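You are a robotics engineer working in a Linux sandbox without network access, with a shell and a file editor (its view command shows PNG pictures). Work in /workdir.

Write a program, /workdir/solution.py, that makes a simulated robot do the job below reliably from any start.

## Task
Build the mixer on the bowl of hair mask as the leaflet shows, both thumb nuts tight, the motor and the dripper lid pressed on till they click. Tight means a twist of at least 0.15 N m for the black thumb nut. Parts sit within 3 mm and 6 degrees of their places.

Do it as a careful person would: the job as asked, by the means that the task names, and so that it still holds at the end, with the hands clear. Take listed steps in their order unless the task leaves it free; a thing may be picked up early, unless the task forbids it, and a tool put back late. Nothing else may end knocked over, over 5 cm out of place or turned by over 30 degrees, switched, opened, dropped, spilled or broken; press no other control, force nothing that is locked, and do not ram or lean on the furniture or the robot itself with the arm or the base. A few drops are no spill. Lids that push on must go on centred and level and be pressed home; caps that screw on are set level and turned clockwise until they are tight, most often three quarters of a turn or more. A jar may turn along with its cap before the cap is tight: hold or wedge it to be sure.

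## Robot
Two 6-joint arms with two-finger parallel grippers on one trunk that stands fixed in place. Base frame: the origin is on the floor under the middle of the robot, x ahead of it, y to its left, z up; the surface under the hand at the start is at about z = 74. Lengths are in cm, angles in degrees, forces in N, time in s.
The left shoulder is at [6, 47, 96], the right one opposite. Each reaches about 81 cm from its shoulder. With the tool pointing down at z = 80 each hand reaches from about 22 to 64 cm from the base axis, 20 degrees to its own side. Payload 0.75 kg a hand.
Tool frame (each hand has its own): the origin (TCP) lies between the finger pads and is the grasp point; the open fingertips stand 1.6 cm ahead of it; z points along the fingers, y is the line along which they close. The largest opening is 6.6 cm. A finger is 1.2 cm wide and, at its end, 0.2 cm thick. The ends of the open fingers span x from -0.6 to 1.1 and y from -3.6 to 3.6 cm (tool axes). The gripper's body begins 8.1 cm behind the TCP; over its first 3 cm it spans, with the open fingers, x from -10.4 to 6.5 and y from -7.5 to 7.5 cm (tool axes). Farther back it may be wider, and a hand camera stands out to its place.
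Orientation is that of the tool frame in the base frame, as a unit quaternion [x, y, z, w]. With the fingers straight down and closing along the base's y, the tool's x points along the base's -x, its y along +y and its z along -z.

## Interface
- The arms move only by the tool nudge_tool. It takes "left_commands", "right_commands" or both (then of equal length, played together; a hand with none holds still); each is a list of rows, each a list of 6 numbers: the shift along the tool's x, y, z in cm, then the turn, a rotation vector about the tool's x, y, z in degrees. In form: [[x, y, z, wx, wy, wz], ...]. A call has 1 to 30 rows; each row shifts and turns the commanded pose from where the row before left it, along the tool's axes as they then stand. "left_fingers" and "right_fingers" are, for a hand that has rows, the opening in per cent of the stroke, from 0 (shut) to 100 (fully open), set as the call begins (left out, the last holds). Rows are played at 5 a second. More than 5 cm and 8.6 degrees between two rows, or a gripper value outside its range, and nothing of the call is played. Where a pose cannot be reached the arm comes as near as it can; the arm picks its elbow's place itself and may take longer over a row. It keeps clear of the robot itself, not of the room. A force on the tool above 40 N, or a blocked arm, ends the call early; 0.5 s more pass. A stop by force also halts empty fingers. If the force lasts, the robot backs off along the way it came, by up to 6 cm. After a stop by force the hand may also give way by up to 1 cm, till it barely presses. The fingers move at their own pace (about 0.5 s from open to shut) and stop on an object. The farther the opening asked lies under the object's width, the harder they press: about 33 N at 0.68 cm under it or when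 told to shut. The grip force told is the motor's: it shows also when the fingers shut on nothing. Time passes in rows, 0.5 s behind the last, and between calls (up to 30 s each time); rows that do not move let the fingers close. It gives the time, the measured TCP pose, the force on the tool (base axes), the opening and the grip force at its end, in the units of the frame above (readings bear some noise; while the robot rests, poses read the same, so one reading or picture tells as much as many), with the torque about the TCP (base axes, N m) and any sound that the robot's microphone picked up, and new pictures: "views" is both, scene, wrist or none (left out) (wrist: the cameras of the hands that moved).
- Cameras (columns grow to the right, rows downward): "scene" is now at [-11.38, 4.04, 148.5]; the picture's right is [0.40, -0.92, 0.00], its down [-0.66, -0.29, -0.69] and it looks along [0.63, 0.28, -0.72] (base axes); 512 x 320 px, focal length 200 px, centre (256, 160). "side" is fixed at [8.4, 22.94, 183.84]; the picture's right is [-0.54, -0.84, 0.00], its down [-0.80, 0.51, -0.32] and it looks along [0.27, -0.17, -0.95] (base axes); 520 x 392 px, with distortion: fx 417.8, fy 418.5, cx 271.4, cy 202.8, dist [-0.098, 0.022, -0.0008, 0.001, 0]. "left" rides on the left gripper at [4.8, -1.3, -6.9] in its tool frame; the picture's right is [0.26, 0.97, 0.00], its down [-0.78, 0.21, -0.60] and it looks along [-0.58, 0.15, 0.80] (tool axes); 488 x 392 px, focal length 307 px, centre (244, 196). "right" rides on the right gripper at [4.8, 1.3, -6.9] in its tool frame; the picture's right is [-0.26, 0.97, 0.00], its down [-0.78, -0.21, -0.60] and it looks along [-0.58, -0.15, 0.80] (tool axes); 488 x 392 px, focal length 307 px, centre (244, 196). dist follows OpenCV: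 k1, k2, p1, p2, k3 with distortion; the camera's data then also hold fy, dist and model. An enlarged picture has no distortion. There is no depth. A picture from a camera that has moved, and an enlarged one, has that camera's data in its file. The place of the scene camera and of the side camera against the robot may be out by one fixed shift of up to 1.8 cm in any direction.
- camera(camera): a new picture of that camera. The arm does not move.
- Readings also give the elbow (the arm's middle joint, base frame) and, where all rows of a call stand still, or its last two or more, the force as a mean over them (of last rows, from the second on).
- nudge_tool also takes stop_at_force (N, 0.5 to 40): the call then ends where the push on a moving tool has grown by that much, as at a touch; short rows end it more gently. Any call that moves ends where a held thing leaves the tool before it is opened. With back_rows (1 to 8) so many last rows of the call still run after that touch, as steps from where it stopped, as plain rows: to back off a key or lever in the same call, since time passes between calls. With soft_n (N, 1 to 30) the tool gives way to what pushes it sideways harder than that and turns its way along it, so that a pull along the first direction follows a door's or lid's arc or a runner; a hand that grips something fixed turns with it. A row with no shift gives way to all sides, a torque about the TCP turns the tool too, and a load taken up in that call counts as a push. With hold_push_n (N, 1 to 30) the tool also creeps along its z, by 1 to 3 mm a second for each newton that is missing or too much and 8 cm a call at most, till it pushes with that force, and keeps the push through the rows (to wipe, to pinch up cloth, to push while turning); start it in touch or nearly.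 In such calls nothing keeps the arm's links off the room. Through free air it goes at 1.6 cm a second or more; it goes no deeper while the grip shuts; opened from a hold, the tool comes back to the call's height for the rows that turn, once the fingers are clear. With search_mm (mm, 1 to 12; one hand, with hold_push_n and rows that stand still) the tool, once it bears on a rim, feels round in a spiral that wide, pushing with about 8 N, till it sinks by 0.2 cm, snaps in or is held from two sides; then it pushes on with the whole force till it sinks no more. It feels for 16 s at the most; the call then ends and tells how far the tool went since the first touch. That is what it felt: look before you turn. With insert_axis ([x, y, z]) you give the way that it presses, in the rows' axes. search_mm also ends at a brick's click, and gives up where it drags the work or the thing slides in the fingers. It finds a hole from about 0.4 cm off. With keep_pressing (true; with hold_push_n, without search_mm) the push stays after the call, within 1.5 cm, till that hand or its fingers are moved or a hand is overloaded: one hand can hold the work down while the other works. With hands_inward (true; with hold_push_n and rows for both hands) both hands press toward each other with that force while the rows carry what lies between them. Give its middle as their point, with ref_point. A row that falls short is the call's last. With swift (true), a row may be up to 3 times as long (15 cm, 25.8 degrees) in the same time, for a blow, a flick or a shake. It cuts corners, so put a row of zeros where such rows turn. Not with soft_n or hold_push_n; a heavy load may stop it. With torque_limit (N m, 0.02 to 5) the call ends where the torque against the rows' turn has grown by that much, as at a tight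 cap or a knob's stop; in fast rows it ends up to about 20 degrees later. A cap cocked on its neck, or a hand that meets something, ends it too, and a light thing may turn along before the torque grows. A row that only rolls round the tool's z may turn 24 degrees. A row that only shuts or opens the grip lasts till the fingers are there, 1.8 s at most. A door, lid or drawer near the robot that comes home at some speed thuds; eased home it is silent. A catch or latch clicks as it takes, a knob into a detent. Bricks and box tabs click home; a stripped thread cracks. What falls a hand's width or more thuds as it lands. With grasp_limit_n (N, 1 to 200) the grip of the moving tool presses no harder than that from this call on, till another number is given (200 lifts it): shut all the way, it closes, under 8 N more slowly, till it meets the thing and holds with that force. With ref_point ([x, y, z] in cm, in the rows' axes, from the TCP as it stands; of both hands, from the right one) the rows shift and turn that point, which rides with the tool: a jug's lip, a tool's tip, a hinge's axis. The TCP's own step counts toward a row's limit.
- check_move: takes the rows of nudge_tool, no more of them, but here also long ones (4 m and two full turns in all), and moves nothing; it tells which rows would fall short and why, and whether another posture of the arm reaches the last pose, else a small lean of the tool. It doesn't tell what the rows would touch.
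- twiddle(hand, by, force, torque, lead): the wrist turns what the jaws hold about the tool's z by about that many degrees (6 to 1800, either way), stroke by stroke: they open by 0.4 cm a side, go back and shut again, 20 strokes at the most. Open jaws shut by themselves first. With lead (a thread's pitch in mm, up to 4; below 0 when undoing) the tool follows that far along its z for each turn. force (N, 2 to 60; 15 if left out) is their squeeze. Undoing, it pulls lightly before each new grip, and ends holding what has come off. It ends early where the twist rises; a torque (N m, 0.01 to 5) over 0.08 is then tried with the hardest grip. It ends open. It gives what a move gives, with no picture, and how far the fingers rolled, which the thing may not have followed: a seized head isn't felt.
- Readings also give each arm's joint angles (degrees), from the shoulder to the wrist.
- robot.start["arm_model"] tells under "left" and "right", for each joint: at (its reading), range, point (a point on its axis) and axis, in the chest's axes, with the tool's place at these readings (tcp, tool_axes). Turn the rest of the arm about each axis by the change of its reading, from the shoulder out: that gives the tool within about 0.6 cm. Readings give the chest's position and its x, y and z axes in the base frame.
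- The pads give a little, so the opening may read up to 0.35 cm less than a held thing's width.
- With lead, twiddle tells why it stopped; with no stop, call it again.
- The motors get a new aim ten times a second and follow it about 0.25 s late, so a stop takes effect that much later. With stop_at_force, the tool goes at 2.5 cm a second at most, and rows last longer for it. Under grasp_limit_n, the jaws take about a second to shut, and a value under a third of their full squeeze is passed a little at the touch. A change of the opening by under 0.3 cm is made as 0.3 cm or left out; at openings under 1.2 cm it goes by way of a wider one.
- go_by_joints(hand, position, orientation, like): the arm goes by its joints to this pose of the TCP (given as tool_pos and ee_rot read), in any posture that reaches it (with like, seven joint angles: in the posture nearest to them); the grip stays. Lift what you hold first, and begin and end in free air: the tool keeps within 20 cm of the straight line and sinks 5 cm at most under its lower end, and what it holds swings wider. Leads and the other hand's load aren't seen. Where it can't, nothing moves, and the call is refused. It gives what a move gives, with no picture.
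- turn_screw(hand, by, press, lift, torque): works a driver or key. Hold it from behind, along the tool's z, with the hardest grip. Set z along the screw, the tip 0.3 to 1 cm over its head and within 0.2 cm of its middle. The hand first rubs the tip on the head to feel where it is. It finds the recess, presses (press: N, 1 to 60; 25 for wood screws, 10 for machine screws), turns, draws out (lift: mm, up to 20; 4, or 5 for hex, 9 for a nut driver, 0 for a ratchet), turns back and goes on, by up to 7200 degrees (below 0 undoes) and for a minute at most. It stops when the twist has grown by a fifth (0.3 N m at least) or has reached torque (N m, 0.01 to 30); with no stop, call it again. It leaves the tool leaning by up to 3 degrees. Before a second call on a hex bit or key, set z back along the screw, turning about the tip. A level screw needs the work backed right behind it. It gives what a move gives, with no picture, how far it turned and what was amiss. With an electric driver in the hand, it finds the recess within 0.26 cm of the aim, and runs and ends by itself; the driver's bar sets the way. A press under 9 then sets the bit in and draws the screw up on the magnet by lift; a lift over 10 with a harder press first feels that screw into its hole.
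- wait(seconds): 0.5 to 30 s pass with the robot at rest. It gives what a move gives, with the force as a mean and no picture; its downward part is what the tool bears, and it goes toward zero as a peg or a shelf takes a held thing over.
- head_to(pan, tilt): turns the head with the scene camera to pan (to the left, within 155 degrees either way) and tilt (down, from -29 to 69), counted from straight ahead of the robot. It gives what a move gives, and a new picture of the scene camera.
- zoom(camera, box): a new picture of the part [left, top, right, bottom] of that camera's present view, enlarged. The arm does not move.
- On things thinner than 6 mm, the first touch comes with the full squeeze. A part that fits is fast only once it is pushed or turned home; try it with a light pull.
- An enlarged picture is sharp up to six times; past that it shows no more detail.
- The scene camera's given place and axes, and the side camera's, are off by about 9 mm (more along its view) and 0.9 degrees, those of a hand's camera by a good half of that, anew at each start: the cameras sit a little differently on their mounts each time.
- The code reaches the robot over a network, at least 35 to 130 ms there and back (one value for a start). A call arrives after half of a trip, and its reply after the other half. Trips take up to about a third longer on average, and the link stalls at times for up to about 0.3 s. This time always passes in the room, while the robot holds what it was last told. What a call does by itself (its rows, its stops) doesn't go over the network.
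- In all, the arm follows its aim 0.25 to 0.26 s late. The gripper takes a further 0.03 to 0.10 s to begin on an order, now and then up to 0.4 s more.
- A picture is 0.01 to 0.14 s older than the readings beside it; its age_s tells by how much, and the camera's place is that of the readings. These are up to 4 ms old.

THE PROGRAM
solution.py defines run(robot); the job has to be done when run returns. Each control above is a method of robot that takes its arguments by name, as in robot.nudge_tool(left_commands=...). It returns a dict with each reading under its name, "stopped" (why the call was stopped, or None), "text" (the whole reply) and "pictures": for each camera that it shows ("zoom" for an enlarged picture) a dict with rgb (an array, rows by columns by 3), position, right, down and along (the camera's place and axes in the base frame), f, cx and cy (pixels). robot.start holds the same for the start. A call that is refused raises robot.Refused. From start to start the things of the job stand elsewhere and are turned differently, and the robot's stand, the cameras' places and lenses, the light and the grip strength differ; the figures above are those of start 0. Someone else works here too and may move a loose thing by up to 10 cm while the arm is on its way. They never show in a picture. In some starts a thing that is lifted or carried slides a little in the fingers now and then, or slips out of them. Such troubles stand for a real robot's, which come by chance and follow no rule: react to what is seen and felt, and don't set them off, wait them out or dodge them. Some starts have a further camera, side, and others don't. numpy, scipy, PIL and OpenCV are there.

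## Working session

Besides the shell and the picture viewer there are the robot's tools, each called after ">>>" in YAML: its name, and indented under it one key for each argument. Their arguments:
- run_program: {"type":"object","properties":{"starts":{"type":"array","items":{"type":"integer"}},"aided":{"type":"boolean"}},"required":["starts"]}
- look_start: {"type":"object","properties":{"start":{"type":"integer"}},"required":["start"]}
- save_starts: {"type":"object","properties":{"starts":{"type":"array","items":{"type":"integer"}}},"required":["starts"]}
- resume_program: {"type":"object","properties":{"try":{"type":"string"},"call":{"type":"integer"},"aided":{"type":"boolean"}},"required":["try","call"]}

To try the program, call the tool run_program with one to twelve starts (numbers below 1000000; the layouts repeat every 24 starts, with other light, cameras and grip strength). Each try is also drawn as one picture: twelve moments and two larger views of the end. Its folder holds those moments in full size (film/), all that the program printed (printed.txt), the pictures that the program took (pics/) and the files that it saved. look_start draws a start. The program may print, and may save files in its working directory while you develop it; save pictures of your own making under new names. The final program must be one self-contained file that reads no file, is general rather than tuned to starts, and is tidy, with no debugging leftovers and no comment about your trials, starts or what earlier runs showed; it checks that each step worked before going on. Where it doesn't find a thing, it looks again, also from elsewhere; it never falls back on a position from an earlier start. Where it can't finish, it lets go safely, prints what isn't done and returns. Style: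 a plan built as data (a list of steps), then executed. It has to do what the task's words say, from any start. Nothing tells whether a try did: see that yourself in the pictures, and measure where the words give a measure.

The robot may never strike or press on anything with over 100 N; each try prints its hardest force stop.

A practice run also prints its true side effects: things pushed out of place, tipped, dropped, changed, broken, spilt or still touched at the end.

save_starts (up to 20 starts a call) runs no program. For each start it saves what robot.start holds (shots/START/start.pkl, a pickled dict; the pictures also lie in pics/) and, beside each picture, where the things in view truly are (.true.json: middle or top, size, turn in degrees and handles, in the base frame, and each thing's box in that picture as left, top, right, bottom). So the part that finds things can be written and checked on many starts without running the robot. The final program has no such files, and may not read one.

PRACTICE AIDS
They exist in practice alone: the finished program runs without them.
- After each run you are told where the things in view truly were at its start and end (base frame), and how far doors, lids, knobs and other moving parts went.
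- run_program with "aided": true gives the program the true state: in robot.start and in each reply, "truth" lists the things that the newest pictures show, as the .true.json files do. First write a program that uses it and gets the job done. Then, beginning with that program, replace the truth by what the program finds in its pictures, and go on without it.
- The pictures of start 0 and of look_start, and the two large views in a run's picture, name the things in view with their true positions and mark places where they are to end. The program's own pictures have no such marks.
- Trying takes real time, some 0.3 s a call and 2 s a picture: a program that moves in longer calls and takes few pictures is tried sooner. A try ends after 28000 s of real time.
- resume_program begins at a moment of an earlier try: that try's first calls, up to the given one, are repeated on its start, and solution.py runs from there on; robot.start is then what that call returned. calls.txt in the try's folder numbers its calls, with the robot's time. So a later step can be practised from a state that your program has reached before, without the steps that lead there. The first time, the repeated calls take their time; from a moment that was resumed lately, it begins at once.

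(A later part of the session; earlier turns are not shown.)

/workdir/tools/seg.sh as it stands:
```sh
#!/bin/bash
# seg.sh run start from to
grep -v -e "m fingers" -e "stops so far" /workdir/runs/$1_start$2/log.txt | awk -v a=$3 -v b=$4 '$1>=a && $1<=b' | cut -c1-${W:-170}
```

>>> run_program:
  starts: [49,56,40,76,53,78,81,82,83,84,86,87]
  aided: true

```text
start 49: the program ran to its end; ended at 2092 s after 1104 calls; force stops 0; side effects: none; picture: runs/053_start49/film.png
truly, at the start (base frame, cm): mixer bowl middle [38.7, 21.0, 78.4], turned -114.0 degrees; wire beater middle [30.0, 72.0, 79.2], turned -123.0 degrees; grey bush middle [36.1, 56.3, 75.5], turned -72.0 degrees; orange gear middle [31.1, 3.2, 75.6], turned 30.0 degrees; wire beater middle [38.8, 62.5, 80.0], turned 5.0 degrees; grey bush middle [33.6, 61.9, 75.5], turned -146.0 degrees; orange gear middle [30.8, -13.1, 75.6], turned 146.0 degrees; bowl lid middle [53.0, 58.0, 77.5], turned -75.0 degrees; blue gear middle [33.4, -21.6, 75.9], turned -110.0 degrees; gear cover middle [42.1, -2.2, 77.2], turned -95.0 degrees; oil dripper middle [55.8, 3.6, 77.9], turned 79.0 degrees; red drip pin middle [54.9, -15.3, 78.7], turned -95.0 degrees; black thumb nut middle [52.4, -10.4, 75.8], turned 88.0 degrees; black thumb nut middle [33.6, -2.8, 75.8], turned -91.0 degrees; cordless motor middle [49.0, -17.4, 77.0], turned 48.0 degrees; dripper lid middle [58.0, -8.0, 75.5], turned -99.0 degrees
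truly, at the end (base frame, cm): mixer bowl middle [38.1, 21.0, 78.4], turned -104.0 degrees; wire beater middle [37.4, 19.0, 80.5], turned 162.0 degrees; grey bush middle [38.7, 23.3, 83.5], turned -146.0 degrees; orange gear middle [38.7, 23.3, 85.0], turned 41.0 degrees; wire beater middle [38.7, 23.2, 80.5], turned -37.0 degrees; grey bush middle [37.3, 19.1, 83.5], turned 106.0 degrees; orange gear middle [37.3, 19.2, 85.0], turned 156.0 degrees; bowl lid middle [38.0, 21.2, 84.7], turned 70.0 degrees; blue gear middle [34.9, 23.6, 85.5], turned -107.0 degrees; gear cover middle [36.4, 21.8, 85.8], turned 71.0 degrees; oil dripper middle [43.3, 19.4, 85.2], turned -53.0 degrees; red drip pin middle [43.3, 19.3, 87.4], turned -64.0 degrees; black thumb nut middle [39.5, 26.6, 87.6], turned 34.0 degrees; black thumb nut middle [35.8, 16.2, 87.6], turned -113.0 degrees; cordless motor middle [34.9, 23.6, 91.5], turned 113.0 degrees; dripper lid middle [43.3, 19.4, 88.6], turned 29.0 degrees
thumb nut 1: the thumb nut has missed its place
thumb nut 1: the thumb nut has missed its place
thumb nut 2: the thumb nut is not where it was thought to be
thumb nut 2: the thumb nut has missed its place
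motor: the right arm was stopped on its way
drip pin: the fingers did not get the drip pin
The mixer is built.

start 56: the program ran to its end; ended at 2071 s after 1121 calls; force stops 1, the hardest at 40 N; side effects: none; picture: runs/053_start56/film.png
truly, at the start (base frame, cm): mixer bowl middle [56.7, 18.2, 78.4], turned 8.0 degrees; wire beater middle [33.0, 62.7, 79.2], turned 38.0 degrees; grey bush middle [43.7, 57.8, 75.5], turned -114.0 degrees; orange gear middle [38.4, 7.9, 75.4], turned 175.0 degrees; wire beater middle [60.8, 47.3, 80.0], turned 90.0 degrees; grey bush middle [39.0, 59.8, 75.5], turned 163.0 degrees; orange gear middle [35.8, -0.9, 75.6], turned -44.0 degrees; bowl lid middle [58.7, 65.4, 77.5], turned -118.0 degrees; blue gear middle [34.2, -15.5, 76.1], turned 156.0 degrees; gear cover middle [48.2, -1.0, 77.2], turned -90.0 degrees; oil dripper middle [58.2, -7.3, 77.9], turned -97.0 degrees; red drip pin middle [60.5, -12.5, 78.7], turned -90.0 degrees; black thumb nut middle [38.1, -25.2, 75.0], turned -170.0 degrees; black thumb nut middle [69.1, -10.3, 75.0], turned 104.0 degrees; cordless motor middle [47.5, -10.7, 77.0], turned 71.0 degrees; dripper lid middle [57.9, -18.3, 75.5], turned -53.0 degrees
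truly, at the end (base frame, cm): mixer bowl middle [50.8, 21.4, 78.4], turned 3.0 degrees; wire beater middle [48.6, 21.2, 80.5], turned -33.0 degrees; grey bush middle [48.7, 21.2, 83.5], turned -140.0 degrees; orange gear middle [48.7, 21.2, 85.0], turned 140.0 degrees; wire beater middle [53.0, 21.5, 80.5], turned 56.0 degrees; grey bush middle [53.0, 21.5, 83.5], turned 111.0 degrees; orange gear middle [53.0, 21.5, 85.0], turned -7.0 degrees; bowl lid middle [50.8, 21.3, 84.7], turned -176.0 degrees; blue gear middle [49.9, 17.5, 85.5], turned -54.0 degrees; gear cover middle [50.9, 19.5, 85.8], turned -176.0 degrees; oil dripper middle [50.6, 26.8, 85.2], turned -171.0 degrees; red drip pin middle [50.6, 26.8, 87.4], turned 2.0 degrees; black thumb nut middle [45.4, 20.6, 87.6], turned 77.0 degrees; black thumb nut middle [56.4, 21.2, 87.6], turned -30.0 degrees; cordless motor middle [49.8, 17.5, 91.5], turned 156.0 degrees; dripper lid middle [50.6, 26.8, 88.6], turned 19.0 degrees
thumb nut 1: the drip pin is not where it was thought to be
The mixer is built.

start 40: the program ran to its end; ended at 1728 s after 992 calls; force stops 0; side effects: none; picture: runs/053_start40/film.png
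truly, at the start (base frame, cm): mixer bowl middle [43.4, 21.4, 78.4], turned -119.0 degrees; wire beater middle [42.5, 66.6, 80.0], turned 162.0 degrees; grey bush middle [31.5, 66.3, 75.5], turned -167.0 degrees; orange gear middle [46.3, 4.2, 75.6], turned -105.0 degrees; wire beater middle [32.6, 47.6, 80.0], turned -29.0 degrees; grey bush middle [31.6, 55.2, 75.5], turned -151.0 degrees; orange gear middle [36.9, -17.7, 75.6], turned 18.0 degrees; bowl lid middle [49.4, 47.2, 77.5], turned 146.0 degrees; blue gear middle [30.4, -19.5, 76.1], turned -70.0 degrees; gear cover middle [38.5, -6.0, 77.2], turned -7.0 degrees; oil dripper middle [59.9, 7.9, 77.1], turned -101.0 degrees; red drip pin middle [55.5, -12.5, 78.7], turned -90.0 degrees; black thumb nut middle [64.5, -7.1, 75.0], turned 137.0 degrees; black thumb nut middle [50.3, -12.5, 75.8], turned -136.0 degrees; cordless motor middle [49.2, -18.0, 77.0], turned 171.0 degrees; dripper lid middle [53.7, -2.1, 75.5], turned -135.0 degrees
truly, at the end (base frame, cm): mixer bowl middle [43.5, 21.4, 78.4], turned -120.0 degrees; wire beater middle [44.7, 23.3, 80.5], turned 103.0 degrees; grey bush middle [44.8, 23.3, 83.5], turned 94.0 degrees; orange gear middle [42.4, 19.6, 85.0], turned -105.0 degrees; wire beater middle [42.4, 19.5, 80.5], turned -73.0 degrees; grey bush middle [42.5, 19.6, 83.5], turned -160.0 degrees; orange gear middle [44.8, 23.3, 85.0], turned -71.0 degrees; bowl lid middle [43.7, 21.4, 84.7], turned -122.0 degrees; blue gear middle [46.2, 18.4, 85.5], turned 44.0 degrees; gear cover middle [45.1, 20.6, 85.8], turned -122.0 degrees; oil dripper middle [39.0, 24.4, 85.2], turned -168.0 degrees; red drip pin middle [39.0, 24.4, 87.4], turned 64.0 degrees; black thumb nut middle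 [47.0, 25.9, 87.6], turned 85.0 degrees; black thumb nut middle [41.1, 16.6, 87.6], turned 71.0 degrees; cordless motor middle [46.2, 18.5, 91.5], turned 114.0 degrees; dripper lid middle [39.0, 24.4, 88.6], turned -47.0 degrees
thumb nut 2: the thumb nut has missed its place
The mixer is built.

start 76: the program ran to its end; ended at 1817 s after 1006 calls; force stops 0; side effects: none; picture: runs/053_start76/film.png
truly, at the start (base frame, cm): mixer bowl middle [49.3, 14.9, 78.4], turned 76.0 degrees; wire beater middle [48.6, 54.0, 80.0], turned 137.0 degrees; grey bush middle [31.6, 56.0, 75.0], turned 80.0 degrees; orange gear middle [36.3, -7.0, 75.6], turned -120.0 degrees; wire beater middle [39.2, 46.9, 80.0], turned -99.0 degrees; grey bush middle [42.2, 54.2, 75.5], turned 108.0 degrees; orange gear middle [39.9, -16.2, 75.6], turned -39.0 degrees; bowl lid middle [54.0, 38.5, 77.5], turned -90.0 degrees; blue gear middle [42.9, -25.6, 76.1], turned 81.0 degrees; gear cover middle [48.9, -8.3, 77.2], turned -86.0 degrees; oil dripper middle [60.9, -31.8, 75.9], turned -177.0 degrees; red drip pin middle [61.9, -19.0, 78.7], turned -86.0 degrees; black thumb nut middle [65.6, -25.3, 75.8], turned 44.0 degrees; black thumb nut middle [56.3, -10.8, 75.8], turned -2.0 degrees; cordless motor middle [50.5, -23.4, 77.0], turned -2.0 degrees; dripper lid middle [61.4, -11.5, 75.5], turned -86.0 degrees
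truly, at the end (base frame, cm): mixer bowl middle [49.3, 14.8, 78.4], turned 76.0 degrees; wire beater middle [48.9, 12.6, 80.5], turned 84.0 degrees; grey bush middle [48.9, 12.6, 83.5], turned -141.0 degrees; orange gear middle [50.1, 16.9, 85.0], turned -127.0 degrees; wire beater middle [49.9, 16.9, 80.5], turned -132.0 degrees; grey bush middle [50.0, 16.9, 83.5], turned 39.0 degrees; orange gear middle [48.9, 12.6, 85.0], turned -85.0 degrees; bowl lid middle [49.5, 14.8, 84.7], turned 75.0 degrees; blue gear middle [46.3, 16.9, 85.5], turned -8.0 degrees; gear cover middle [47.8, 15.2, 85.8], turned 74.0 degrees; oil dripper middle [54.8, 13.2, 85.2], turned -9.0 degrees; red drip pin middle [54.8, 13.2, 87.4], turned -128.0 degrees; black thumb nut middle [47.7, 9.6, 87.6], turned -151.0 degrees; black thumb nut middle [50.6, 20.2, 87.6], turned -174.0 degrees; cordless motor middle [46.2, 16.9, 91.5], turned -167.0 degrees; dripper lid middle [54.8, 13.2, 88.6], turned -7.0 degrees
cover: no free way for the left arm
cover: no free way for the left arm
cover: no free way for the left arm
cover: no free way for the left arm
cover: no free way for the left arm
cover: no free way for the left arm
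The mixer is built.

start 53: the program ran to its end; ended at 2110 s after 1129 calls; force stops 0; side effects: none; picture: runs/053_start53/film.png
truly, at the start (base frame, cm): mixer bowl middle [42.7, 22.6, 78.4], turned 66.0 degrees; wire beater middle [37.0, 50.2, 80.0], turned -94.0 degrees; grey bush middle [27.1, 54.0, 75.0], turned -79.0 degrees; orange gear middle [33.0, 3.0, 75.6], turned -90.0 degrees; wire beater middle [34.7, 38.1, 80.0], turned -55.0 degrees; grey bush middle [35.3, 66.8, 74.7], turned -119.0 degrees; orange gear middle [33.9, -5.8, 75.6], turned -128.0 degrees; bowl lid middle [50.5, 45.6, 77.5], turned 165.0 degrees; blue gear middle [29.4, -21.0, 75.8], turned -93.0 degrees; gear cover middle [43.2, -1.0, 77.2], turned -90.0 degrees; oil dripper middle [56.6, -1.2, 77.9], turned 39.0 degrees; red drip pin middle [55.5, -12.5, 78.7], turned -90.0 degrees; black thumb nut middle [48.4, -10.7, 75.8], turned -86.0 degrees; black thumb nut middle [36.3, -16.8, 75.8], turned -137.0 degrees; cordless motor middle [44.8, -19.0, 77.0], turned 116.0 degrees; dripper lid middle [59.9, -19.4, 75.5], turned 11.0 degrees
truly, at the end (base frame, cm): mixer bowl middle [42.8, 22.3, 78.4], turned 68.0 degrees; wire beater middle [42.0, 20.4, 80.5], turned -139.0 degrees; grey bush middle [42.1, 20.4, 83.5], turned 138.0 degrees; orange gear middle [43.8, 24.5, 85.0], turned 30.0 degrees; wire beater middle [43.7, 24.4, 80.5], turned -66.0 degrees; grey bush middle [43.8, 24.5, 83.5], turned 174.0 degrees; orange gear middle [42.0, 20.5, 85.0], turned -94.0 degrees; bowl lid middle [42.9, 22.4, 84.7], turned -114.0 degrees; blue gear middle [45.8, 19.8, 85.5], turned -146.0 degrees; gear cover middle [44.5, 21.8, 85.8], turned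 -114.0 degrees; oil dripper middle [37.9, 24.6, 85.2], turned -10.0 degrees; red drip pin middle [37.9, 24.6, 87.4], turned -58.0 degrees; black thumb nut middle [41.1, 17.2, 87.6], turned 64.0 degrees; black thumb nut middle [45.6, 27.3, 87.6], turned -42.0 degrees; cordless motor middle [45.8, 19.9, 91.5], turned -113.0 degrees; dripper lid middle [37.9, 24.6, 88.6], turned 73.0 degrees
orange gear 1: the orange gear is not where it was thought to be
blue gear: the blue gear does not go on
drip pin: the fingers did not get the drip pin
The mixer is built.

start 78: the program ran to its end; ended at 3219 s after 1633 calls; force stops 2, the hardest at 43 N; side effects: none; picture: runs/053_start78/film.png
truly, at the start (base frame, cm): mixer bowl middle [42.4, 24.7, 78.4], turned 56.0 degrees; wire beater middle [34.3, 71.9, 75.6], turned -166.0 degrees; grey bush middle [30.1, 52.2, 75.5], turned -51.0 degrees; orange gear middle [33.7, 7.4, 75.5], turned 76.0 degrees; wire beater middle [31.8, 73.8, 75.5], turned 176.0 degrees; grey bush middle [50.2, 59.6, 75.5], turned -45.0 degrees; orange gear middle [33.8, -12.9, 75.6], turned 3.0 degrees; bowl lid middle [49.0, 48.6, 77.5], turned -90.0 degrees; blue gear middle [54.0, -19.2, 76.1], turned -131.0 degrees; gear cover middle [43.1, 4.9, 77.2], turned 88.0 degrees; oil dripper middle [61.8, -0.4, 75.7], turned -40.0 degrees; red drip pin middle [55.5, -12.5, 78.7], turned -90.0 degrees; black thumb nut middle [33.7, -3.7, 75.8], turned 53.0 degrees; black thumb nut middle [29.7, -5.9, 75.8], turned 5.0 degrees; cordless motor middle [46.3, -6.6, 77.0], turned -23.0 degrees; dripper lid middle [39.0, -21.0, 75.2], turned 141.0 degrees
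truly, at the end (base frame, cm): mixer bowl middle [42.3, 24.9, 78.4], turned 58.0 degrees; wire beater middle [41.1, 23.0, 80.5], turned 95.0 degrees; grey bush middle [41.0, 23.0, 83.5], turned -89.0 degrees; orange gear middle [41.0, 23.0, 85.0], turned -38.0 degrees; wire beater middle [43.5, 26.6, 80.5], turned 136.0 degrees; grey bush middle [43.5, 26.6, 83.5], turned -53.0 degrees; orange gear middle [43.5, 26.6, 85.0], turned 174.0 degrees; bowl lid middle [42.2, 24.7, 84.7], turned -125.0 degrees; blue gear middle [44.6, 21.6, 85.5], turned -77.0 degrees; gear cover middle [43.6, 23.8, 85.8], turned -124.0 degrees; oil dripper middle [37.7, 27.9, 85.2], turned -154.0 degrees; red drip pin middle [24.5, 34.8, 74.3], turned -90.0 degrees; black thumb nut middle [39.4, 20.0, 87.6], turned -133.0 degrees; black thumb nut middle [45.7, 29.0, 87.6], turned 136.0 degrees; cordless motor middle [44.6, 21.6, 91.5], turned -120.0 degrees; dripper lid middle [52.4, 29.2, 74.7], turned 106.0 degrees
beater 1: the beater is not where it was thought to be
beater 2: the beater is not where it was thought to be
beater 2: the beater is not where it was thought to be
beater 2: the beater is not where it was thought to be
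beater 2: the beater is not where it was thought to be
dripper lid clicked: no click of the dripper lid was heard
dripper lid clicked: no click of the dripper lid was heard
drip pin: the drip pin does not sit right
drip pin: the drip pin does not sit right
drip pin: the drip pin does not sit right
drip pin: the drip pin does not sit right
drip pin: the drip pin does not sit right
drip pin: the drip pin does not sit right
drip pin: the drip pin does not sit right
drip pin: the drip pin is not where it was thought to be
Not done: dripper lid clicked, drip pin, lid still square

start 81: the program ran to its end; ended at 1911 s after 1026 calls; force stops 0; side effects: none; picture: runs/053_start81/film.png
truly, at the start (base frame, cm): mixer bowl middle [53.5, 12.5, 78.4], turned -173.0 degrees; wire beater middle [31.4, 38.9, 80.0], turned 172.0 degrees; grey bush middle [45.2, 58.7, 75.5], turned 143.0 degrees; orange gear middle [30.0, 1.7, 75.4], turned -164.0 degrees; wire beater middle [38.2, 54.4, 80.0], turned 143.0 degrees; grey bush middle [29.2, 46.9, 75.5], turned 131.0 degrees; orange gear middle [32.1, -4.7, 75.6], turned 10.0 degrees; bowl lid middle [52.3, 37.3, 77.5], turned 172.0 degrees; blue gear middle [32.8, -25.2, 76.1], turned -160.0 degrees; gear cover middle [41.9, -6.7, 77.2], turned -89.0 degrees; oil dripper middle [46.6, -17.9, 77.9], turned -2.0 degrees; red drip pin middle [54.5, -17.9, 78.7], turned -89.0 degrees; black thumb nut middle [63.6, -14.2, 75.0], turned 59.0 degrees; black thumb nut middle [57.0, -22.2, 75.8], turned -10.0 degrees; cordless motor middle [29.3, -19.1, 77.0], turned 63.0 degrees; dripper lid middle [48.2, -24.0, 75.5], turned -61.0 degrees
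truly, at the end (base frame, cm): mixer bowl middle [47.6, 16.4, 78.4], turned -175.0 degrees; wire beater middle [49.8, 16.6, 80.5], turned 100.0 degrees; grey bush middle [49.8, 16.6, 83.5], turned -173.0 degrees; orange gear middle [45.4, 16.1, 85.0], turned 175.0 degrees; wire beater middle [45.5, 16.1, 80.5], turned 88.0 degrees; grey bush middle [45.4, 16.1, 83.5], turned 150.0 degrees; orange gear middle [49.8, 16.5, 85.0], turned 10.0 degrees; bowl lid middle [47.6, 16.3, 84.7], turned -174.0 degrees; blue gear middle [46.7, 12.5, 85.5], turned 135.0 degrees; gear cover middle [47.7, 14.5, 85.8], turned -174.0 degrees; oil dripper middle [46.9, 21.7, 85.2], turned -50.0 degrees; red drip pin middle [46.9, 21.7, 87.4], turned -43.0 degrees; black thumb nut middle [42.1, 15.3, 87.6], turned 12.0 degrees; black thumb nut middle [53.1, 16.4, 87.6], turned -132.0 degrees; cordless motor middle [46.7, 12.4, 91.5], turned 39.0 degrees; dripper lid middle [46.9, 21.7, 88.6], turned -5.0 degrees
The mixer is built.

start 82: the program ran to its end; ended at 1721 s after 967 calls; force stops 0; side effects: none; picture: runs/053_start82/film.png
truly, at the start (base frame, cm): mixer bowl middle [49.0, 19.0, 78.4], turned -17.0 degrees; wire beater middle [35.9, 49.8, 80.0], turned -143.0 degrees; grey bush middle [36.0, 59.0, 75.5], turned -33.0 degrees; orange gear middle [36.0, 0.5, 75.6], turned 160.0 degrees; wire beater middle [52.1, 57.7, 80.0], turned -16.0 degrees; grey bush middle [42.9, 61.9, 74.8], turned 11.0 degrees; orange gear middle [34.1, -13.1, 75.6], turned 57.0 degrees; bowl lid middle [51.6, 40.7, 77.5], turned 75.0 degrees; blue gear middle [39.5, -23.7, 76.1], turned 140.0 degrees; gear cover middle [47.4, -5.6, 77.2], turned -90.0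 degrees; oil dripper middle [63.0, -3.0, 77.9], turned -91.0 degrees; red drip pin middle [59.8, -17.1, 78.7], turned -90.0 degrees; black thumb nut middle [57.2, -13.4, 75.8], turned 124.0 degrees; black thumb nut middle [65.6, -23.6, 75.0], turned -27.0 degrees; cordless motor middle [51.1, -22.8, 77.0], turned 108.0 degrees; dripper lid middle [50.4, -16.0, 75.5], turned -76.0 degrees
truly, at the end (base frame, cm): mixer bowl middle [47.8, 19.3, 78.4], turned -22.0 degrees; wire beater middle [49.9, 18.5, 80.5], turned -134.0 degrees; grey bush middle [49.9, 18.5, 83.5], turned -102.0 degrees; orange gear middle [49.9, 18.5, 85.0], turned -105.0 degrees; wire beater middle [45.8, 20.2, 80.5], turned -74.0 degrees; grey bush middle [45.9, 20.2, 83.5], turned -39.0 degrees; orange gear middle [45.9, 20.2, 85.0], turned 178.0 degrees; bowl lid middle [47.9, 19.4, 84.7], turned -23.0 degrees; blue gear middle [50.5, 22.3, 85.5], turned -103.0 degrees; gear cover middle [48.6, 20.9, 85.8], turned -23.0 degrees; oil dripper middle [45.9, 14.3, 85.2], turned -22.0 degrees; red drip pin middle [45.8, 14.3, 87.4], turned 26.0 degrees; black thumb nut middle [53.2, 17.6, 87.6], turned -30.0 degrees; black thumb nut middle [43.0, 21.9, 87.6], turned 179.0 degrees; cordless motor middle [50.5, 22.3, 91.5], turned -110.0 degrees; dripper lid middle [45.9, 14.3, 88.6], turned -173.0 degrees
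thumb nut 2: the thumb nut has missed its place
The mixer is built.

start 83: the program ran to its end; ended at 1671 s after 906 calls; force stops 0; side effects: none; picture: runs/053_start83/film.png
truly, at the start (base frame, cm): mixer bowl middle [38.8, 7.2, 78.4], turned 87.0 degrees; wire beater middle [32.7, 33.3, 80.0], turned 138.0 degrees; grey bush middle [38.9, 51.8, 75.5], turned 23.0 degrees; orange gear middle [29.3, -10.8, 75.6], turned 150.0 degrees; wire beater middle [37.5, 45.1, 80.0], turned 47.0 degrees; grey bush middle [45.5, 48.3, 75.5], turned -126.0 degrees; orange gear middle [34.6, -20.0, 75.6], turned 169.0 degrees; bowl lid middle [52.7, 31.3, 77.5], turned 177.0 degrees; blue gear middle [30.0, -29.2, 76.1], turned 103.0 degrees; gear cover middle [43.2, -15.5, 77.2], turned -92.0 degrees; oil dripper middle [51.8, -12.3, 77.9], turned -152.0 degrees; red drip pin middle [54.9, -27.5, 78.7], turned -92.0 degrees; black thumb nut middle [65.2, -8.9, 75.0], turned 63.0 degrees; black thumb nut middle [55.9, -39.5, 75.0], turned 106.0 degrees; cordless motor middle [48.8, -35.8, 76.8], turned -24.0 degrees; dripper lid middle [58.9, -22.8, 75.5], turned -165.0 degrees
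truly, at the end (base frame, cm): mixer bowl middle [38.7, 7.2, 78.4], turned 86.0 degrees; wire beater middle [38.6, 5.0, 80.5], turned 114.0 degrees; grey bush middle [38.5, 4.9, 83.5], turned -25.0 degrees; orange gear middle [39.0, 9.4, 85.0], turned 160.0 degrees; wire beater middle [38.9, 9.4, 80.5], turned -10.0 degrees; grey bush middle [39.0, 9.4, 83.5], turned -146.0 degrees; orange gear middle [38.5, 4.9, 85.0], turned -81.0 degrees; bowl lid middle [38.8, 7.2, 84.7], turned 83.0 degrees; blue gear middle [35.2, 8.8, 85.5], turned 14.0 degrees; gear cover middle [37.1, 7.4, 85.8], turned 83.0 degrees; oil dripper middle [44.2, 6.5, 85.2], turned -107.0 degrees; red drip pin middle [44.1, 6.4, 87.4], turned 79.0 degrees; black thumb nut middle [39.0, 12.7, 87.6], turned -4.0 degrees; black thumb nut middle [37.7, 1.8, 87.6], turned 74.0 degrees; cordless motor middle [35.2, 8.8, 91.5], turned -70.0 degrees; dripper lid middle [44.2, 6.5, 88.6], turned -42.0 degrees
The mixer is built.

start 84: the program ran to its end; ended at 1864 s after 1041 calls; force stops 0; side effects: none; picture: runs/053_start84/film.png
truly, at the start (base frame, cm): mixer bowl middle [52.4, 17.6, 78.4], turned 1.0 degrees; wire beater middle [40.3, 47.2, 80.0], turned -169.0 degrees; grey bush middle [38.2, 57.5, 75.0], turned 177.0 degrees; orange gear middle [53.2, -31.2, 75.4], turned 65.0 degrees; wire beater middle [40.2, 30.0, 80.0], turned 26.0 degrees; grey bush middle [51.8, 35.0, 75.5], turned 132.0 degrees; orange gear middle [35.0, -7.9, 75.6], turned -68.0 degrees; bowl lid middle [55.7, 50.1, 77.5], turned -51.0 degrees; blue gear middle [37.7, -27.7, 76.1], turned -120.0 degrees; gear cover middle [51.6, -1.8, 77.0], turned -48.0 degrees; oil dripper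 middle [69.4, -15.3, 75.7], turned 69.0 degrees; red drip pin middle [59.9, -23.0, 78.7], turned -92.0 degrees; black thumb nut middle [63.2, -7.6, 75.8], turned -58.0 degrees; black thumb nut middle [69.6, -29.0, 75.0], turned 103.0 degrees; cordless motor middle [37.5, -20.8, 77.0], turned 110.0 degrees; dripper lid middle [50.9, -23.5, 75.5], turned -125.0 degrees
truly, at the end (base frame, cm): mixer bowl middle [49.4, 20.0, 78.4], turned 8.0 degrees; wire beater middle [47.2, 19.6, 80.5], turned 151.0 degrees; grey bush middle [47.3, 19.6, 83.5], turned 10.0 degrees; orange gear middle [47.3, 19.6, 85.0], turned 3.0 degrees; wire beater middle [51.6, 20.3, 80.5], turned 12.0 degrees; grey bush middle [51.7, 20.4, 83.5], turned 117.0 degrees; orange gear middle [51.7, 20.4, 85.0], turned -53.0 degrees; bowl lid middle [49.6, 20.0, 84.7], turned 10.0 degrees; blue gear middle [50.1, 23.9, 85.5], turned -140.0 degrees; gear cover middle [49.3, 21.7, 85.8], turned 9.0 degrees; oil dripper middle [50.5, 14.5, 85.2], turned 128.0 degrees; red drip pin middle [50.5, 14.5, 87.4], turned -73.0 degrees; black thumb nut middle [54.9, 21.3, 87.6], turned -111.0 degrees; black thumb nut middle [44.1, 19.5, 87.6], turned -50.0 degrees; cordless motor middle [50.2, 23.9, 91.5], turned -68.0 degrees; dripper lid middle [50.5, 14.5, 88.6], turned -89.0 degrees
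thumb nut 1: the thumb nut has missed its place
thumb nut 1: the thumb nut has missed its place
drip pin: the fingers did not get the drip pin
The mixer is built.

start 86: the program ran to its end; ended at 1821 s after 986 calls; force stops 0; side effects: none; picture: runs/053_start86/film.png
truly, at the start (base frame, cm): mixer bowl middle [42.9, 15.8, 78.4], turned -176.0 degrees; wire beater middle [44.6, 42.2, 80.0], turned -157.0 degrees; grey bush middle [40.1, 48.3, 75.5], turned -179.0 degrees; orange gear middle [35.7, -22.6, 75.6], turned 59.0 degrees; wire beater middle [29.9, 42.3, 80.0], turned -96.0 degrees; grey bush middle [38.0, 61.3, 75.5], turned -149.0 degrees; orange gear middle [33.0, -10.0, 75.6], turned -90.0 degrees; bowl lid middle [51.5, 55.8, 77.5], turned -78.0 degrees; blue gear middle [28.3, -16.7, 75.9], turned 164.0 degrees; gear cover middle [44.6, -6.5, 77.2], turned -2.0 degrees; oil dripper middle [57.2, 6.5, 75.8], turned -144.0 degrees; red drip pin middle [55.5, -17.5, 78.7], turned -90.0 degrees; black thumb nut middle [45.5, -30.1, 75.0], turned -69.0 degrees; black thumb nut middle [48.2, -20.8, 75.8], turned 10.0 degrees; cordless motor middle [54.0, -24.7, 77.0], turned -156.0 degrees; dripper lid middle [59.6, -7.5, 75.5], turned 116.0 degrees
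truly, at the end (base frame, cm): mixer bowl middle [42.7, 15.7, 78.4], turned -177.0 degrees; wire beater middle [44.9, 15.8, 80.5], turned 171.0 degrees; grey bush middle [40.5, 15.5, 83.5], turned 145.0 degrees; orange gear middle [44.9, 15.7, 85.0], turned 109.0 degrees; wire beater middle [40.5, 15.6, 80.5], turned -170.0 degrees; grey bush middle [44.9, 15.7, 83.5], turned 144.0 degrees; orange gear middle [40.5, 15.6, 85.0], turned -55.0 degrees; bowl lid middle [42.7, 15.6, 84.7], turned -180.0 degrees; blue gear middle [41.5, 11.9, 85.5], turned -9.0 degrees; gear cover middle [42.7, 13.9, 85.8], turned -180.0 degrees; oil dripper middle [42.7, 21.1, 85.2], turned 53.0 degrees; red drip pin middle [42.7, 21.1, 87.4], turned 178.0 degrees; black thumb nut middle [48.2, 15.2, 87.6], turned 158.0 degrees; black thumb nut middle [37.2, 15.2, 87.6], turned -166.0 degrees; cordless motor middle [41.5, 11.9, 91.5], turned -119.0 degrees; dripper lid middle [42.7, 21.1, 88.6], turned 49.0 degrees
The mixer is built.

start 87: the program ran to its end; ended at 1736 s after 1005 calls; force stops 0; side effects: none; picture: runs/053_start87/film.png
truly, at the start (base frame, cm): mixer bowl middle [52.9, 23.9, 78.4], turned 163.0 degrees; wire beater middle [34.4, 41.8, 80.0], turned -112.0 degrees; grey bush middle [41.5, 61.0, 75.5], turned 127.0 degrees; orange gear middle [35.8, 0.5, 75.6], turned 176.0 degrees; wire beater middle [35.6, 56.7, 80.0], turned -36.0 degrees; grey bush middle [49.6, 59.3, 75.5], turned 109.0 degrees; orange gear middle [41.7, -24.1, 75.6], turned 14.0 degrees; bowl lid middle [52.7, 46.9, 77.5], turned -85.0 degrees; blue gear middle [37.7, -5.4, 76.1], turned 42.0 degrees; gear cover middle [49.1, 0.6, 77.2], turned 100.0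 degrees; oil dripper middle [58.6, -8.4, 77.9], turned 160.0 degrees; red drip pin middle [61.2, -17.5, 78.7], turned -90.0 degrees; black thumb nut middle [49.0, -15.8, 75.8], turned -90.0 degrees; black thumb nut middle [56.5, -15.0, 75.8], turned -84.0 degrees; cordless motor middle [58.0, -23.6, 77.0], turned 179.0 degrees; dripper lid middle [34.0, -23.1, 75.3], turned -140.0 degrees
truly, at the end (base frame, cm): mixer bowl middle [52.0, 24.1, 78.4], turned 158.0 degrees; wire beater middle [54.1, 23.4, 80.5], turned 172.0 degrees; grey bush middle [54.2, 23.4, 83.5], turned 86.0 degrees; orange gear middle [50.1, 24.9, 85.0], turned -171.0 degrees; wire beater middle [50.0, 24.9, 80.5], turned -104.0 degrees; grey bush middle [50.1, 24.9, 83.5], turned 50.0 degrees; orange gear middle [54.2, 23.3, 85.0], turned 20.0 degrees; bowl lid middle [52.2, 24.1, 84.7], turned 158.0 degrees; blue gear middle [49.7, 21.2, 85.5], turned 80.0 degrees; gear cover middle [51.5, 22.5, 85.8], turned 158.0 degrees; oil dripper middle [54.2, 29.2, 85.2], turned -72.0 degrees; red drip pin middle [54.1, 29.2, 87.4], turned -106.0 degrees; black thumb nut middle [57.1, 21.7, 87.6], turned 25.0 degrees; black thumb nut middle [46.9, 25.8, 87.6], turned 161.0 degrees; cordless motor middle [49.6, 21.1, 91.5], turned -46.0 degrees; dripper lid middle [54.2, 29.2, 88.6], turned 170.0 degrees
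thumb nut 2: the thumb nut is not where it was thought to be
The mixer is built.
```

```bash
cd /workdir; for s in 49 56 40 76 53 78 81 82 83 84 86 87; do echo "== $s"; grep -e "nuts on lid" -e "STEP " -e "tighten at" runs/053_start$s/log.txt | awk '/STEP thumb nut 1 tight/{on=1} !on{next} /STEP/{if(pend)printf "%s", pend; pend=""; sub(/^ *[0-9]+ STEP /,""); gsub(/thumb nut/,"n"); printf " |%s:", substr($0,1,12); next} /nuts on lid/{sub(/.*lid /,""); gsub(/ /,""); last=$0; pend=" " $0; if(step!="tight")cnt++} /tighten at/{t=$6; if(t>mx)mx=t; pend=" " last " T" t} END{print pend}'; done | cut -c1-330
```

```text
== 49
 |n 1 tight: [-36] T0.28 |n 2: |n 2: |n 2: [-34] |n 2 tight: [-35,176] |n 1 still ti: [-35,176] T0.16 |lid square o: |motor: |motor: |motor clicke: |dripper: |dripper lid: |dripper lid : |drip pin: |drip pin: |lid still sq:
== 56
 |n 1 tight: [-105] T0.27 |n 2: |n 2 tight: [-105,147] T0.32 |n 1 still ti: [-107,147] T0.29 |lid square o: |motor: |motor clicke: |dripper: |dripper lid: |dripper lid : |drip pin: |lid still sq:
== 40
 |n 1 tight: [-166] T0.32 |n 2: [-168] |n 2: [-158] |n 2 tight: [-153,-158] T0.34 |n 1 still ti: [-153,-166] T0.26 |lid square o: |motor: |motor clicke: |dripper: |dripper lid: |dripper lid : |drip pin: |lid still sq:
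== 76
 |n 1 tight: [113] T0.37 |n 2: |n 2 tight: [135,113] T0.29 |n 1 still ti: [134,111] |lid square o: |motor: |motor clicke: |dripper: |dripper lid: |dripper lid : |drip pin: |lid still sq:
== 53
 |n 1 tight: [-179] T0.41 |n 2: |n 2 tight: [-179,72] T0.35 |n 1 still ti: [179,71] T0.35 |lid square o: |motor: |motor clicke: |dripper: |dripper lid: |dripper lid : |drip pin: |drip pin: |lid still sq:
== 78
 |n 1 tight: [-4] T0.35 |n 2: |n 2 tight: [-3,-99] T0.41 |n 1 still ti: [-8,-99] T0.41 |lid square o: |motor: |motor clicke: |dripper: |dripper lid: |dripper lid : |dripper lid : |drip pin: |drip pin: |drip pin: |drip pin: |drip pin: |drip pin: |drip pin: |drip pin:
== 81
 |n 1 tight: [-170] T0.24 |n 2: [-172] |n 2 tight: [-172,42] T0.33 |n 1 still ti: [-174,42] T0.39 |lid square o: |motor: |motor clicke: |dripper: |dripper lid: |dripper lid : |drip pin: |lid still sq:
== 82
 |n 1 tight: [-4] T0.32 |n 2: |n 2: |n 2 tight: [-5,-157] T0.27 |n 1 still ti: [-7,-158] T0.24 |lid square o: |motor: |motor clicke: |dripper: |dripper lid: |dripper lid : |drip pin: |lid still sq:
== 83
 |n 1 tight: [-85] T0.36 |n 2: |n 2 tight: [-86,-8] T0.31 |n 1 still ti: [-86,-8] T0.26 |lid square o: |motor: |motor clicke: |dripper: |dripper lid: |dripper lid : |drip pin: |lid still sq:
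== 84
 |n 1 tight: [-116] T0.32 |n 2: |n 2 tight: [-117,-59] T0.14 |n 1 still ti: [-121,-60] |lid square o: |motor: |motor clicke: |dripper: |dripper lid: |dripper lid : |drip pin: |drip pin: |lid still sq:
== 86
 |n 1 tight: [16] T0.10 |n 2: |n 2 tight: [-23,15] T0.36 |n 1 still ti: [-23,13] T0.38 |lid square o: |motor: |motor clicke: |dripper: |dripper lid: |dripper lid : |drip pin: |lid still sq:
== 87
 |n 1 tight: [5] T0.40 |n 2: |n 2: |n 2 tight: [-133,5] T0.36 |n 1 still ti: [-134,3] T0.19 |lid square o: |motor: |motor clicke: |dripper: |dripper lid: |dripper lid : |drip pin: |lid still sq:
```

```bash
cd /workdir && grep -h -e ASKEW -e NOFIT runs/053_start49/log.txt | cut -c1-150; for s in 56 40 76 53 78 81 82 83 84 86 87; do echo $s $(grep -h -e ASKEW runs/053_start$s/log.txt | python3 -c "
import sys,re
for l in sys.stdin:
    a=float(l.split()[2]); m=dict(re.findall(r\"'(mixer bowl|bowl lid)', (-?[\d.]+)\",l))
    t=(float(m['bowl lid'])-float(m['mixer bowl'])+90)%180-90 if len(m)==2 else None
    print('%s/%s'%(a,t),end=' ')
"); done; grep -c NOFIT runs/053_*/log.txt | tr '\n' ' '
```

```text
 342   NOFIT cost inf slant 14.4 q [  72.   72.   11.  -18.   94. -104.] strain inf [-0.27 -0.02  2.53]
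 490   NOFIT cost inf slant 1.6 q [ 31.  17. 102.  -1.  63.  -1.] strain 0.0 [-0.34  0.01  1.77]
 820 ASKEW -8.7 bowl 72.1 lid 63.4 [('mixer bowl', -107.0), ('bowl lid', 63.0)]
 836 ASKEW 1.5 bowl 68.2 lid 69.7 [('mixer bowl', -104.0), ('bowl lid', 70.0)]
 984   NOFIT cost inf slant 30.7 q [ 67.  72.  11. -25. 121. -42.] strain inf [-0.27 -0.01  2.21]
1102 ASKEW 0.6 bowl 69.7 lid 70.4 [('mixer bowl', -104.0), ('bowl lid', 70.0)]
56 -12.0/-12.0 -2.3/0.0 -2.1/1.0
40 -3.3/-5.0 -2.0/-2.0 -1.8/-2.0
76 -8.5/-10.0 -1.8/-1.0 -2.0/-1.0
53 -7.7/-9.0 -0.5/-2.0 1.2/-2.0
78 -8.9/-11.0 -0.5/-3.0
81 -10.2/-10.0 -0.8/1.0 -0.2/1.0
82 -6.9/-7.0 -2.4/-1.0 -1.9/-1.0
83 -9.0/-11.0 -1.8/-1.0 -2.9/-3.0
84 -12.5/-10.0 -0.8/1.0 -0.9/2.0
86 -8.5/-10.0 -1.4/-2.0 -3.6/-3.0
87 -12.0/-12.0 -1.9/0.0 -0.6/0.0
runs/053_start40/log.txt:3 runs/053_start49/log.txt:3 runs/053_start53/log.txt:3 runs/053_start56/log.txt:4 runs/053_start76/log.txt:3 runs/053_start78/log.txt:3 runs/053_start81/log.txt:4 runs/053_start82/log.txt:2 runs/053_start83/log.txt:2 runs/053_start84/log.txt:3 runs/053_start86/log.txt:6 runs/053_start87/log.txt:5 
```

```bash
cd /workdir && n=$(grep -n "nuts on lid \[-158\]" runs/053_start40/log.txt | head -1 | awk '{print $2}'); echo $n; grep -e "nuts on lid" -e "STEP thumb" -e MISHAP runs/053_start40/log.txt | cut -c1-80 | sed -n 8,30p; W=190 tools/seg.sh 053 40 $((n-8)) $((n+2)) | grep -v " m [lr] "
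```

```text
627
 518     nuts on lid [-163]
 523     nuts on lid [-166]
 529 STEP thumb nut 2
 612     nuts on lid [-168]
 615 MISHAP thumb nut 2: the thumb nut has missed its place
 617 STEP thumb nut 2
 627     nuts on lid [-158]
 637 STEP thumb nut 2 tight
 681     nuts on lid [-101, -158]
 682     nuts on lid [155, -158]
 690     nuts on lid [-51, -157]
 691     nuts on lid [-143, -158]
 695     nuts on lid [-145, -158]
 696     nuts on lid [-147, -157]
 705     nuts on lid [-151, -158]
 706     nuts on lid [-153, -158]
 711 STEP thumb nut 1 still tight
 722     nuts on lid [-152, -161]
 723     nuts on lid [-153, -164]
 725     nuts on lid [-153, -166]
 992 MISHAP The mixer is built.
 619 FIT left thumb nut 2 pitch 1
 620   settle [-0.03  0.09  0.07  0.2   0.08 -0.  ]
 626   settle [-0.01 -0.1  -0.04 -0.18  0.11  0.07]
 627     nuts on lid [-158]
 627   nut off [0.06 0.72 0.24]
 627   nut off [0.06 0.72 0.24]
 627   nut off [0.06 0.72 0.24]
 627   sink to 0.62 at 0.72 aside [0. 0.] off [ 0.   -0.06  0.    0.02 -0.24 -0.22] F [1.1, -0.3, 5.1] gap 2.01
 629   nut off [0.13 0.7  0.2 ]
```

```bash
cd /workdir && W=170 tools/seg.sh 053 49 805 837 | grep -v -e settle -e "fingers"
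```

```text
 805   m l lid score 0.28 seen 30 step [-0.13 -0.03 -0.    0.05  0.11 -3.53] chi 2 true [ 0.41 -0.09  0.08] tilt 0.8/0
 805   m l cover score 0.46 seen 155 step [-0.12  0.08 -0.12  0.12 -0.27  0.05] chi 11 true [ 0.34  0.06 -0.1 ] tilt 0.4/0
 806   m l thumb nut score 0.50 seen 208 step [ 0.    0.02 -0.13 -1.2  -0.24 -0.01] chi 2 true [ 0.25 -0.02 -0.07] tilt 0.5/0
 806 SEAT thumb nut [ 0.   -0.11  1.16]
 806 CHECKPOINT thumb nut 1 still tight call 806 real 3472 cpu 380 robot 1599.3
 806 STEP lid square on the bowl
 806  travel left [ 43.  -1. 104.  -0.  63. 132.] short -0.5
 808   m l cover score 0.66 seen 237 step [-0.01  0.01 -0.09 -0.13  0.09  0.19] chi 1 true [ 0.33  0.05 -0.11] tilt 0.3/0
 808   m l lid score 0.41 seen 162 step [ 0.04  0.01 -0.11 -0.55 -0.29 -0.26] chi 9 true [ 0.34 -0.02  0.06] tilt 0.3/0
 808   m l thumb nut score 0.64 seen 181 step [ 0.04  0.02 -0.02  0.17  0.07 -0.01] chi 1 true [ 0.27 -0.03 -0.03] tilt 0.5/0
 808   m l thumb nut score 0.61 seen 176 step [ 0.02  0.02 -0.01 -0.5   0.05  0.09] chi 2 true [ 0.34  0.07 -0.08] tilt 0.8/0
 808  travel left [-27.  38.  82.  50.  96. 140.] short -0.1
 810   m l lid score 0.58 seen 152 step [-0.04  0.02 -0.11 -0.25 -0.12 -0.69] chi 4 true [ 0.35 -0.01  0.05] tilt 0.1/0
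 810   m l cover score 0.51 seen 217 step [-0.09 -0.13  0.14  0.4   0.67  0.36] chi 46 true [ 0.32  0.06 -0.08] tilt 0.1/0
 811   m l beater score 0.32 seen 60 step [0.69 0.85 0.35 0.23 2.63 4.95] chi 9 true [ 0.63  0.9  -0.01] tilt 9.4/3
 811   m FAIL l beater score 0.28 seen 109 step [-0.42 -1.5  -0.25  1.12 -5.58  0.84] chi 32 true [ 0.47  0.63 -0.01] tilt 13.6/2
 811  travel left [ 10.  53.  46.  36. 107. 133.] short -0.1
 813   m l lid score 0.53 seen 164 step [-0.02 -0.18  0.03 -0.03 -0.08 -0.38] chi 2 true [ 0.33 -0.03  0.01] tilt 0.3/0
 813   m l cover score 0.53 seen 196 step [-0.11 -0.04  0.01  0.45  0.33  0.48] chi 14 true [ 0.3   0.03 -0.09] tilt 0.1/0
 814  travel left [ 58.  54.  40. -18. 112. 115.] short -0.1
 816   m l lid score 0.54 seen 163 step [ 0.04  0.05 -0.02 -0.09 -0.36  0.47] chi 4 true [ 0.33 -0.03  0.  ] tilt 0.3/0
 816   m l cover score 0.49 seen 225 step [-0.02  0.08  0.01  0.28  0.25 -0.13] chi 6 true [ 0.31  0.03 -0.09] tilt 0.2/0
 817  travel left [ 40.  46.  47.  -2. 103. 160.] short -0.4
 819   m l lid score 0.47 seen 164 step [-0.    0.02 -0.06 -0.16  0.04  0.35] chi 2 true [ 0.36 -0.04 -0.  ] tilt 0.3/0
 819   m l cover score 0.68 seen 167 step [-0.09  0.08 -0.08  0.18  0.13 -0.39] chi 5 true [ 0.33  0.01 -0.09] tilt 0.2/0
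 820 ASKEW -8.7 bowl 72.1 lid 63.4 [('mixer bowl', -107.0), ('bowl lid', 63.0)]
 820  travel left [ 29.  11. 104.  15.  69.  72.] short -0.0
 822   m l cover score 0.47 seen 180 step [-0.11 -0.   -0.16  0.01 -0.19 -0.02] chi 7 true [ 0.23 -0.   -0.1 ] tilt 0.2/0
 828   moved mixer bowl [38.0, 20.5, 78.4] -107.0 -> [38.1, 21.0, 78.4] -104.0
 831  travel left [32.  9. 90. 14. 85. 59.] short -0.2
 833   m l cover score 0.66 seen 252 step [-0.22 -0.75 -0.2  -0.42  0.33 -1.99] chi 13 true [ 0.26  0.01 -0.12] tilt 0.4/0
 833   m l lid score 0.42 seen 180 step [ 0.02 -0.03 -0.02 -0.02 -0.07  0.  ] chi 1 true [ 0.31  0.03 -0.02] tilt 0.4/0
 833   m l thumb nut score 0.64 seen 150 step [ 0.02  0.05 -0.1   0.2  -0.03  0.02] chi 1 true [ 0.29  0.04 -0.06] tilt 0.3/0
 833   m l thumb nut score 0.60 seen 150 step [-0.01  0.01  0.03 -0.05  0.37  0.01] chi 2 true [ 0.25  0.   -0.13] tilt 0.7/0
 833  travel left [-26.  38.  83.  50.  95. 140.] short -0.2
 835   m l lid score 0.61 seen 154 step [ 0.    0.02 -0.07 -0.34  0.02 -0.85] chi 5 true [ 0.3   0.04 -0.02] tilt 0.2/0
 835   m l cover score 0.50 seen 214 step [-0.04 -0.08  0.07  0.13  0.51  0.54] chi 13 true [ 0.28  0.02 -0.08] tilt 0.2/0
 836   m l beater score 0.30 seen 36 step [-0.43 -0.31 -0.1   0.28 -0.99 -0.35] chi 4 true [-0.04  0.34 -0.08] tilt 4.3/2
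 836   m l beater score 0.36 seen 116 step [-0.29 -0.5  -0.1  -2.09  0.21  9.54] chi 12 true [ 0.56  0.3  -0.03] tilt 1.3/1
 836 ASKEW 1.5 bowl 68.2 lid 69.7 [('mixer bowl', -104.0), ('bowl lid', 70.0)]
 836 CHECKPOINT lid square on the bowl call 836 real 3559 cpu 384 robot 1649.8
 836 STEP motor
 836  travel left [ 35.   1. 101.  12.  70.  91.] short -0.2
```

```bash
cd /workdir && grep -e "STEP dripper" -e MISHAP -e "STEP drip pin" runs/053_start78/log.txt | cut -c1-100 | sed -n 6,14p; a=$(grep "FIT .* dripper lid" runs/053_start78/log.txt | head -1 | awk '{print $1}'); b=$(grep "STEP drip pin" runs/053_start78/log.txt | head -1 | awk '{print $1}'); W=175 tools/seg.sh 053 78 $((a-3)) $b | grep -v -e " m [lr] lid" -e " m [lr] cover" -e " m [lr] thumb" -e " m [lr] motor" -e travel
```

```text
1009 STEP dripper
1067 STEP dripper lid
1123 STEP dripper lid clicked
1136 MISHAP dripper lid clicked: no click of the dripper lid was heard
1136 STEP dripper lid clicked
1150 MISHAP dripper lid clicked: no click of the dripper lid was heard
1150 STEP drip pin
1249 MISHAP drip pin: the drip pin does not sit right
1249 STEP drip pin
1099   m l dripper lid score 0.56 seen 304 step [ 0.17  0.09  0.01 -4.25  2.32 -1.19] chi 9 true [0.51 0.35 0.2 ] tilt 114.8/65
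1102 FIT left dripper lid pitch 0
1106   settle [-0.05  0.02 -0.03  0.2   0.16  0.1 ]
1107   m l dripper lid score 0.56 seen 304 step [-0.03  0.    0.07 -0.23  0.    0.02] chi 1 true [ 1.21  0.61 -0.49] tilt 0.3/180
1108   m l dripper score 0.74 seen 93 step [ 0.01 -0.01  0.03  0.09  0.1  -0.03] chi 0 true [ 1.18  0.69 -0.02] tilt 0.1/0
1110   settle [-0.01  0.03 -0.05 -0.01  0.22 -0.03]
1111   sink to 0.30 at 0.32 aside [0. 0.] off [ 0.16 -0.07  0.   -0.16  0.01 -0.11] F [1.7, -0.8, 5.1] gap 3.92
1112   sink to -0.08 at 0.07 aside [0. 0.] off [ 0.19 -0.06  0.   -0.16  0.01  0.01] F [2.8, -1.4, 9.0] gap 3.92
1113   press 10 F [7.5, -4.2, 17.1] at [ 0.19 -0.05 -0.05  0.03 -0.26  0.02]
1114   press 15 F [-0.5, -0.5, 18.1] at [ 0.17 -0.05 -0.06  0.34 -0.44 -0.2 ]
1115   press 19 F [4.6, -4.7, 24.2] at [ 0.17 -0.03 -0.07  0.45 -0.47 -0.34]
1116   press 23 F [3.0, -2.8, 26.6] at [ 0.17  0.   -0.09  0.56 -0.5  -0.45]
1117   press 26 F [3.9, -2.6, 29.2] at [ 0.16  0.09 -0.14  0.87 -0.7  -0.91]
1118   press 29 F [4.6, -4.0, 29.2] at [ 0.07  0.23 -0.37  1.03 -0.52 -1.14]
1120   fingers left 5.0 -> 4.99 0.0
1122   m l dripper score 0.75 seen 46 step [-0.03  0.01  0.11 -0.03  0.06 -0.01] chi 1 true [1.19 0.67 0.03] tilt 0.2/0
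1123   m l dripper lid score 0.63 seen 301 step [ 0.04 -0.23  0.06 -0.03 -0.02 -0.12] chi 2 true [ 1.25  0.61 -0.46] tilt 0.1/180
1123 SEAT dripper lid [0.17 0.05 0.18]
1123 CHECKPOINT dripper lid call 1123 real 4957 cpu 1071 robot 2600.3
1123 STEP dripper lid clicked
1125   m l dripper lid score 0.66 seen 308 step [-0.02  0.02  0.02  0.07 -0.14 -0.1 ] chi 0 true [ 1.23  0.62 -0.46] tilt 0.2/180
1125   m l dripper score 0.79 seen 64 step [-0.05  0.03  0.31 -0.64  0.99 -0.42] chi 25 true [1.19 0.68 0.06] tilt 0.7/0
1127   m l dripper lid score 0.64 seen 295 step [ 0.02 -0.   -0.   -0.01 -0.06 -0.03] chi 0 true [ 1.26  0.62 -0.47] tilt 0.1/180
1129   settle [ 0.04 -0.03  0.11 -0.04  0.01 -0.18]
1131   press 8 F [-2.0, 1.7, 20.4] at [ 0.11 -0.03  0.28 -0.07 -0.22  0.  ]
1132   press 20 F [2.9, -1.4, 37.1] at [ 0.08  0.    0.25 -0.07 -0.22  0.01]
1133    ! nudge_tool stopped in row 2 (left hand): the force on the tool passed its limit at 43 N (the readings are from after the stop); the commanded pose is now the measure
1133   press 26 F [-5.3, 2.3, -0.3] at [-0.01  0.02  0.27 -0.11  0.03  0.  ]
1135   m l dripper score 0.83 seen 51 step [-0.   -0.03  0.06  0.2  -0.55  0.1 ] chi 5 true [1.23 0.64 0.07] tilt 0.3/0
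1136   m l dripper lid score 0.65 seen 300 step [ 0.05 -0.01 -0.01  0.03  0.11 -0.05] chi 1 true [ 1.21  0.67 -0.47] tilt 0.2/180
1136 SEAT dripper lid [0.14 0.   0.58]
1136 MISHAP dripper lid clicked: no click of the dripper lid was heard
1136 STEP dripper lid clicked
1139   m l dripper lid score 0.67 seen 307 step [-0.04  0.03  0.01  0.07 -0.07 -0.02] chi 1 true [ 1.18  0.7  -0.48] tilt 0.3/180
1139   m l dripper score 0.78 seen 63 step [-0.06  0.02  0.24 -0.58  0.75 -0.  ] chi 18 true [1.21 0.67 0.09] tilt 0.9/0
1141   m l dripper lid score 0.66 seen 293 step [ 0.   -0.01 -0.03  0.04 -0.07  0.02] chi 0 true [ 1.17  0.7  -0.47] tilt 0.1/180
1143   settle [-0.02  0.08 -0.08  0.08  0.08 -0.09]
1145   press 8 F [3.6, -2.1, 21.6] at [ 0.03  0.    0.29 -0.04 -0.11  0.  ]
1146   press 20 F [7.3, -4.4, 35.9] at [ 0.03  0.01  0.28 -0.11 -0.33  0.01]
1147    ! nudge_tool stopped in row 2 (left hand): the force on the tool passed its limit at 41 N (the readings are from after the stop); the commanded pose is now the measure
1147   press 26 F [-4.2, 3.1, -0.3] at [-0.02  0.01  0.31 -0.18 -0.18  0.  ]
1149   m l dripper score 0.86 seen 48 step [ 0.04 -0.02  0.03  0.35 -0.65  0.09] chi 8 true [1.26 0.65 0.1 ] tilt 0.4/0
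1150   m l dripper lid score 0.66 seen 301 step [ 0.05 -0.    0.02 -0.05  0.14 -0.1 ] chi 1 true [ 1.25  0.67 -0.47] tilt 0.3/180
1150 SEAT dripper lid [ 0.15 -0.02  0.73]
1150 MISHAP dripper lid clicked: no click of the dripper lid was heard
1150 STEP drip pin
```

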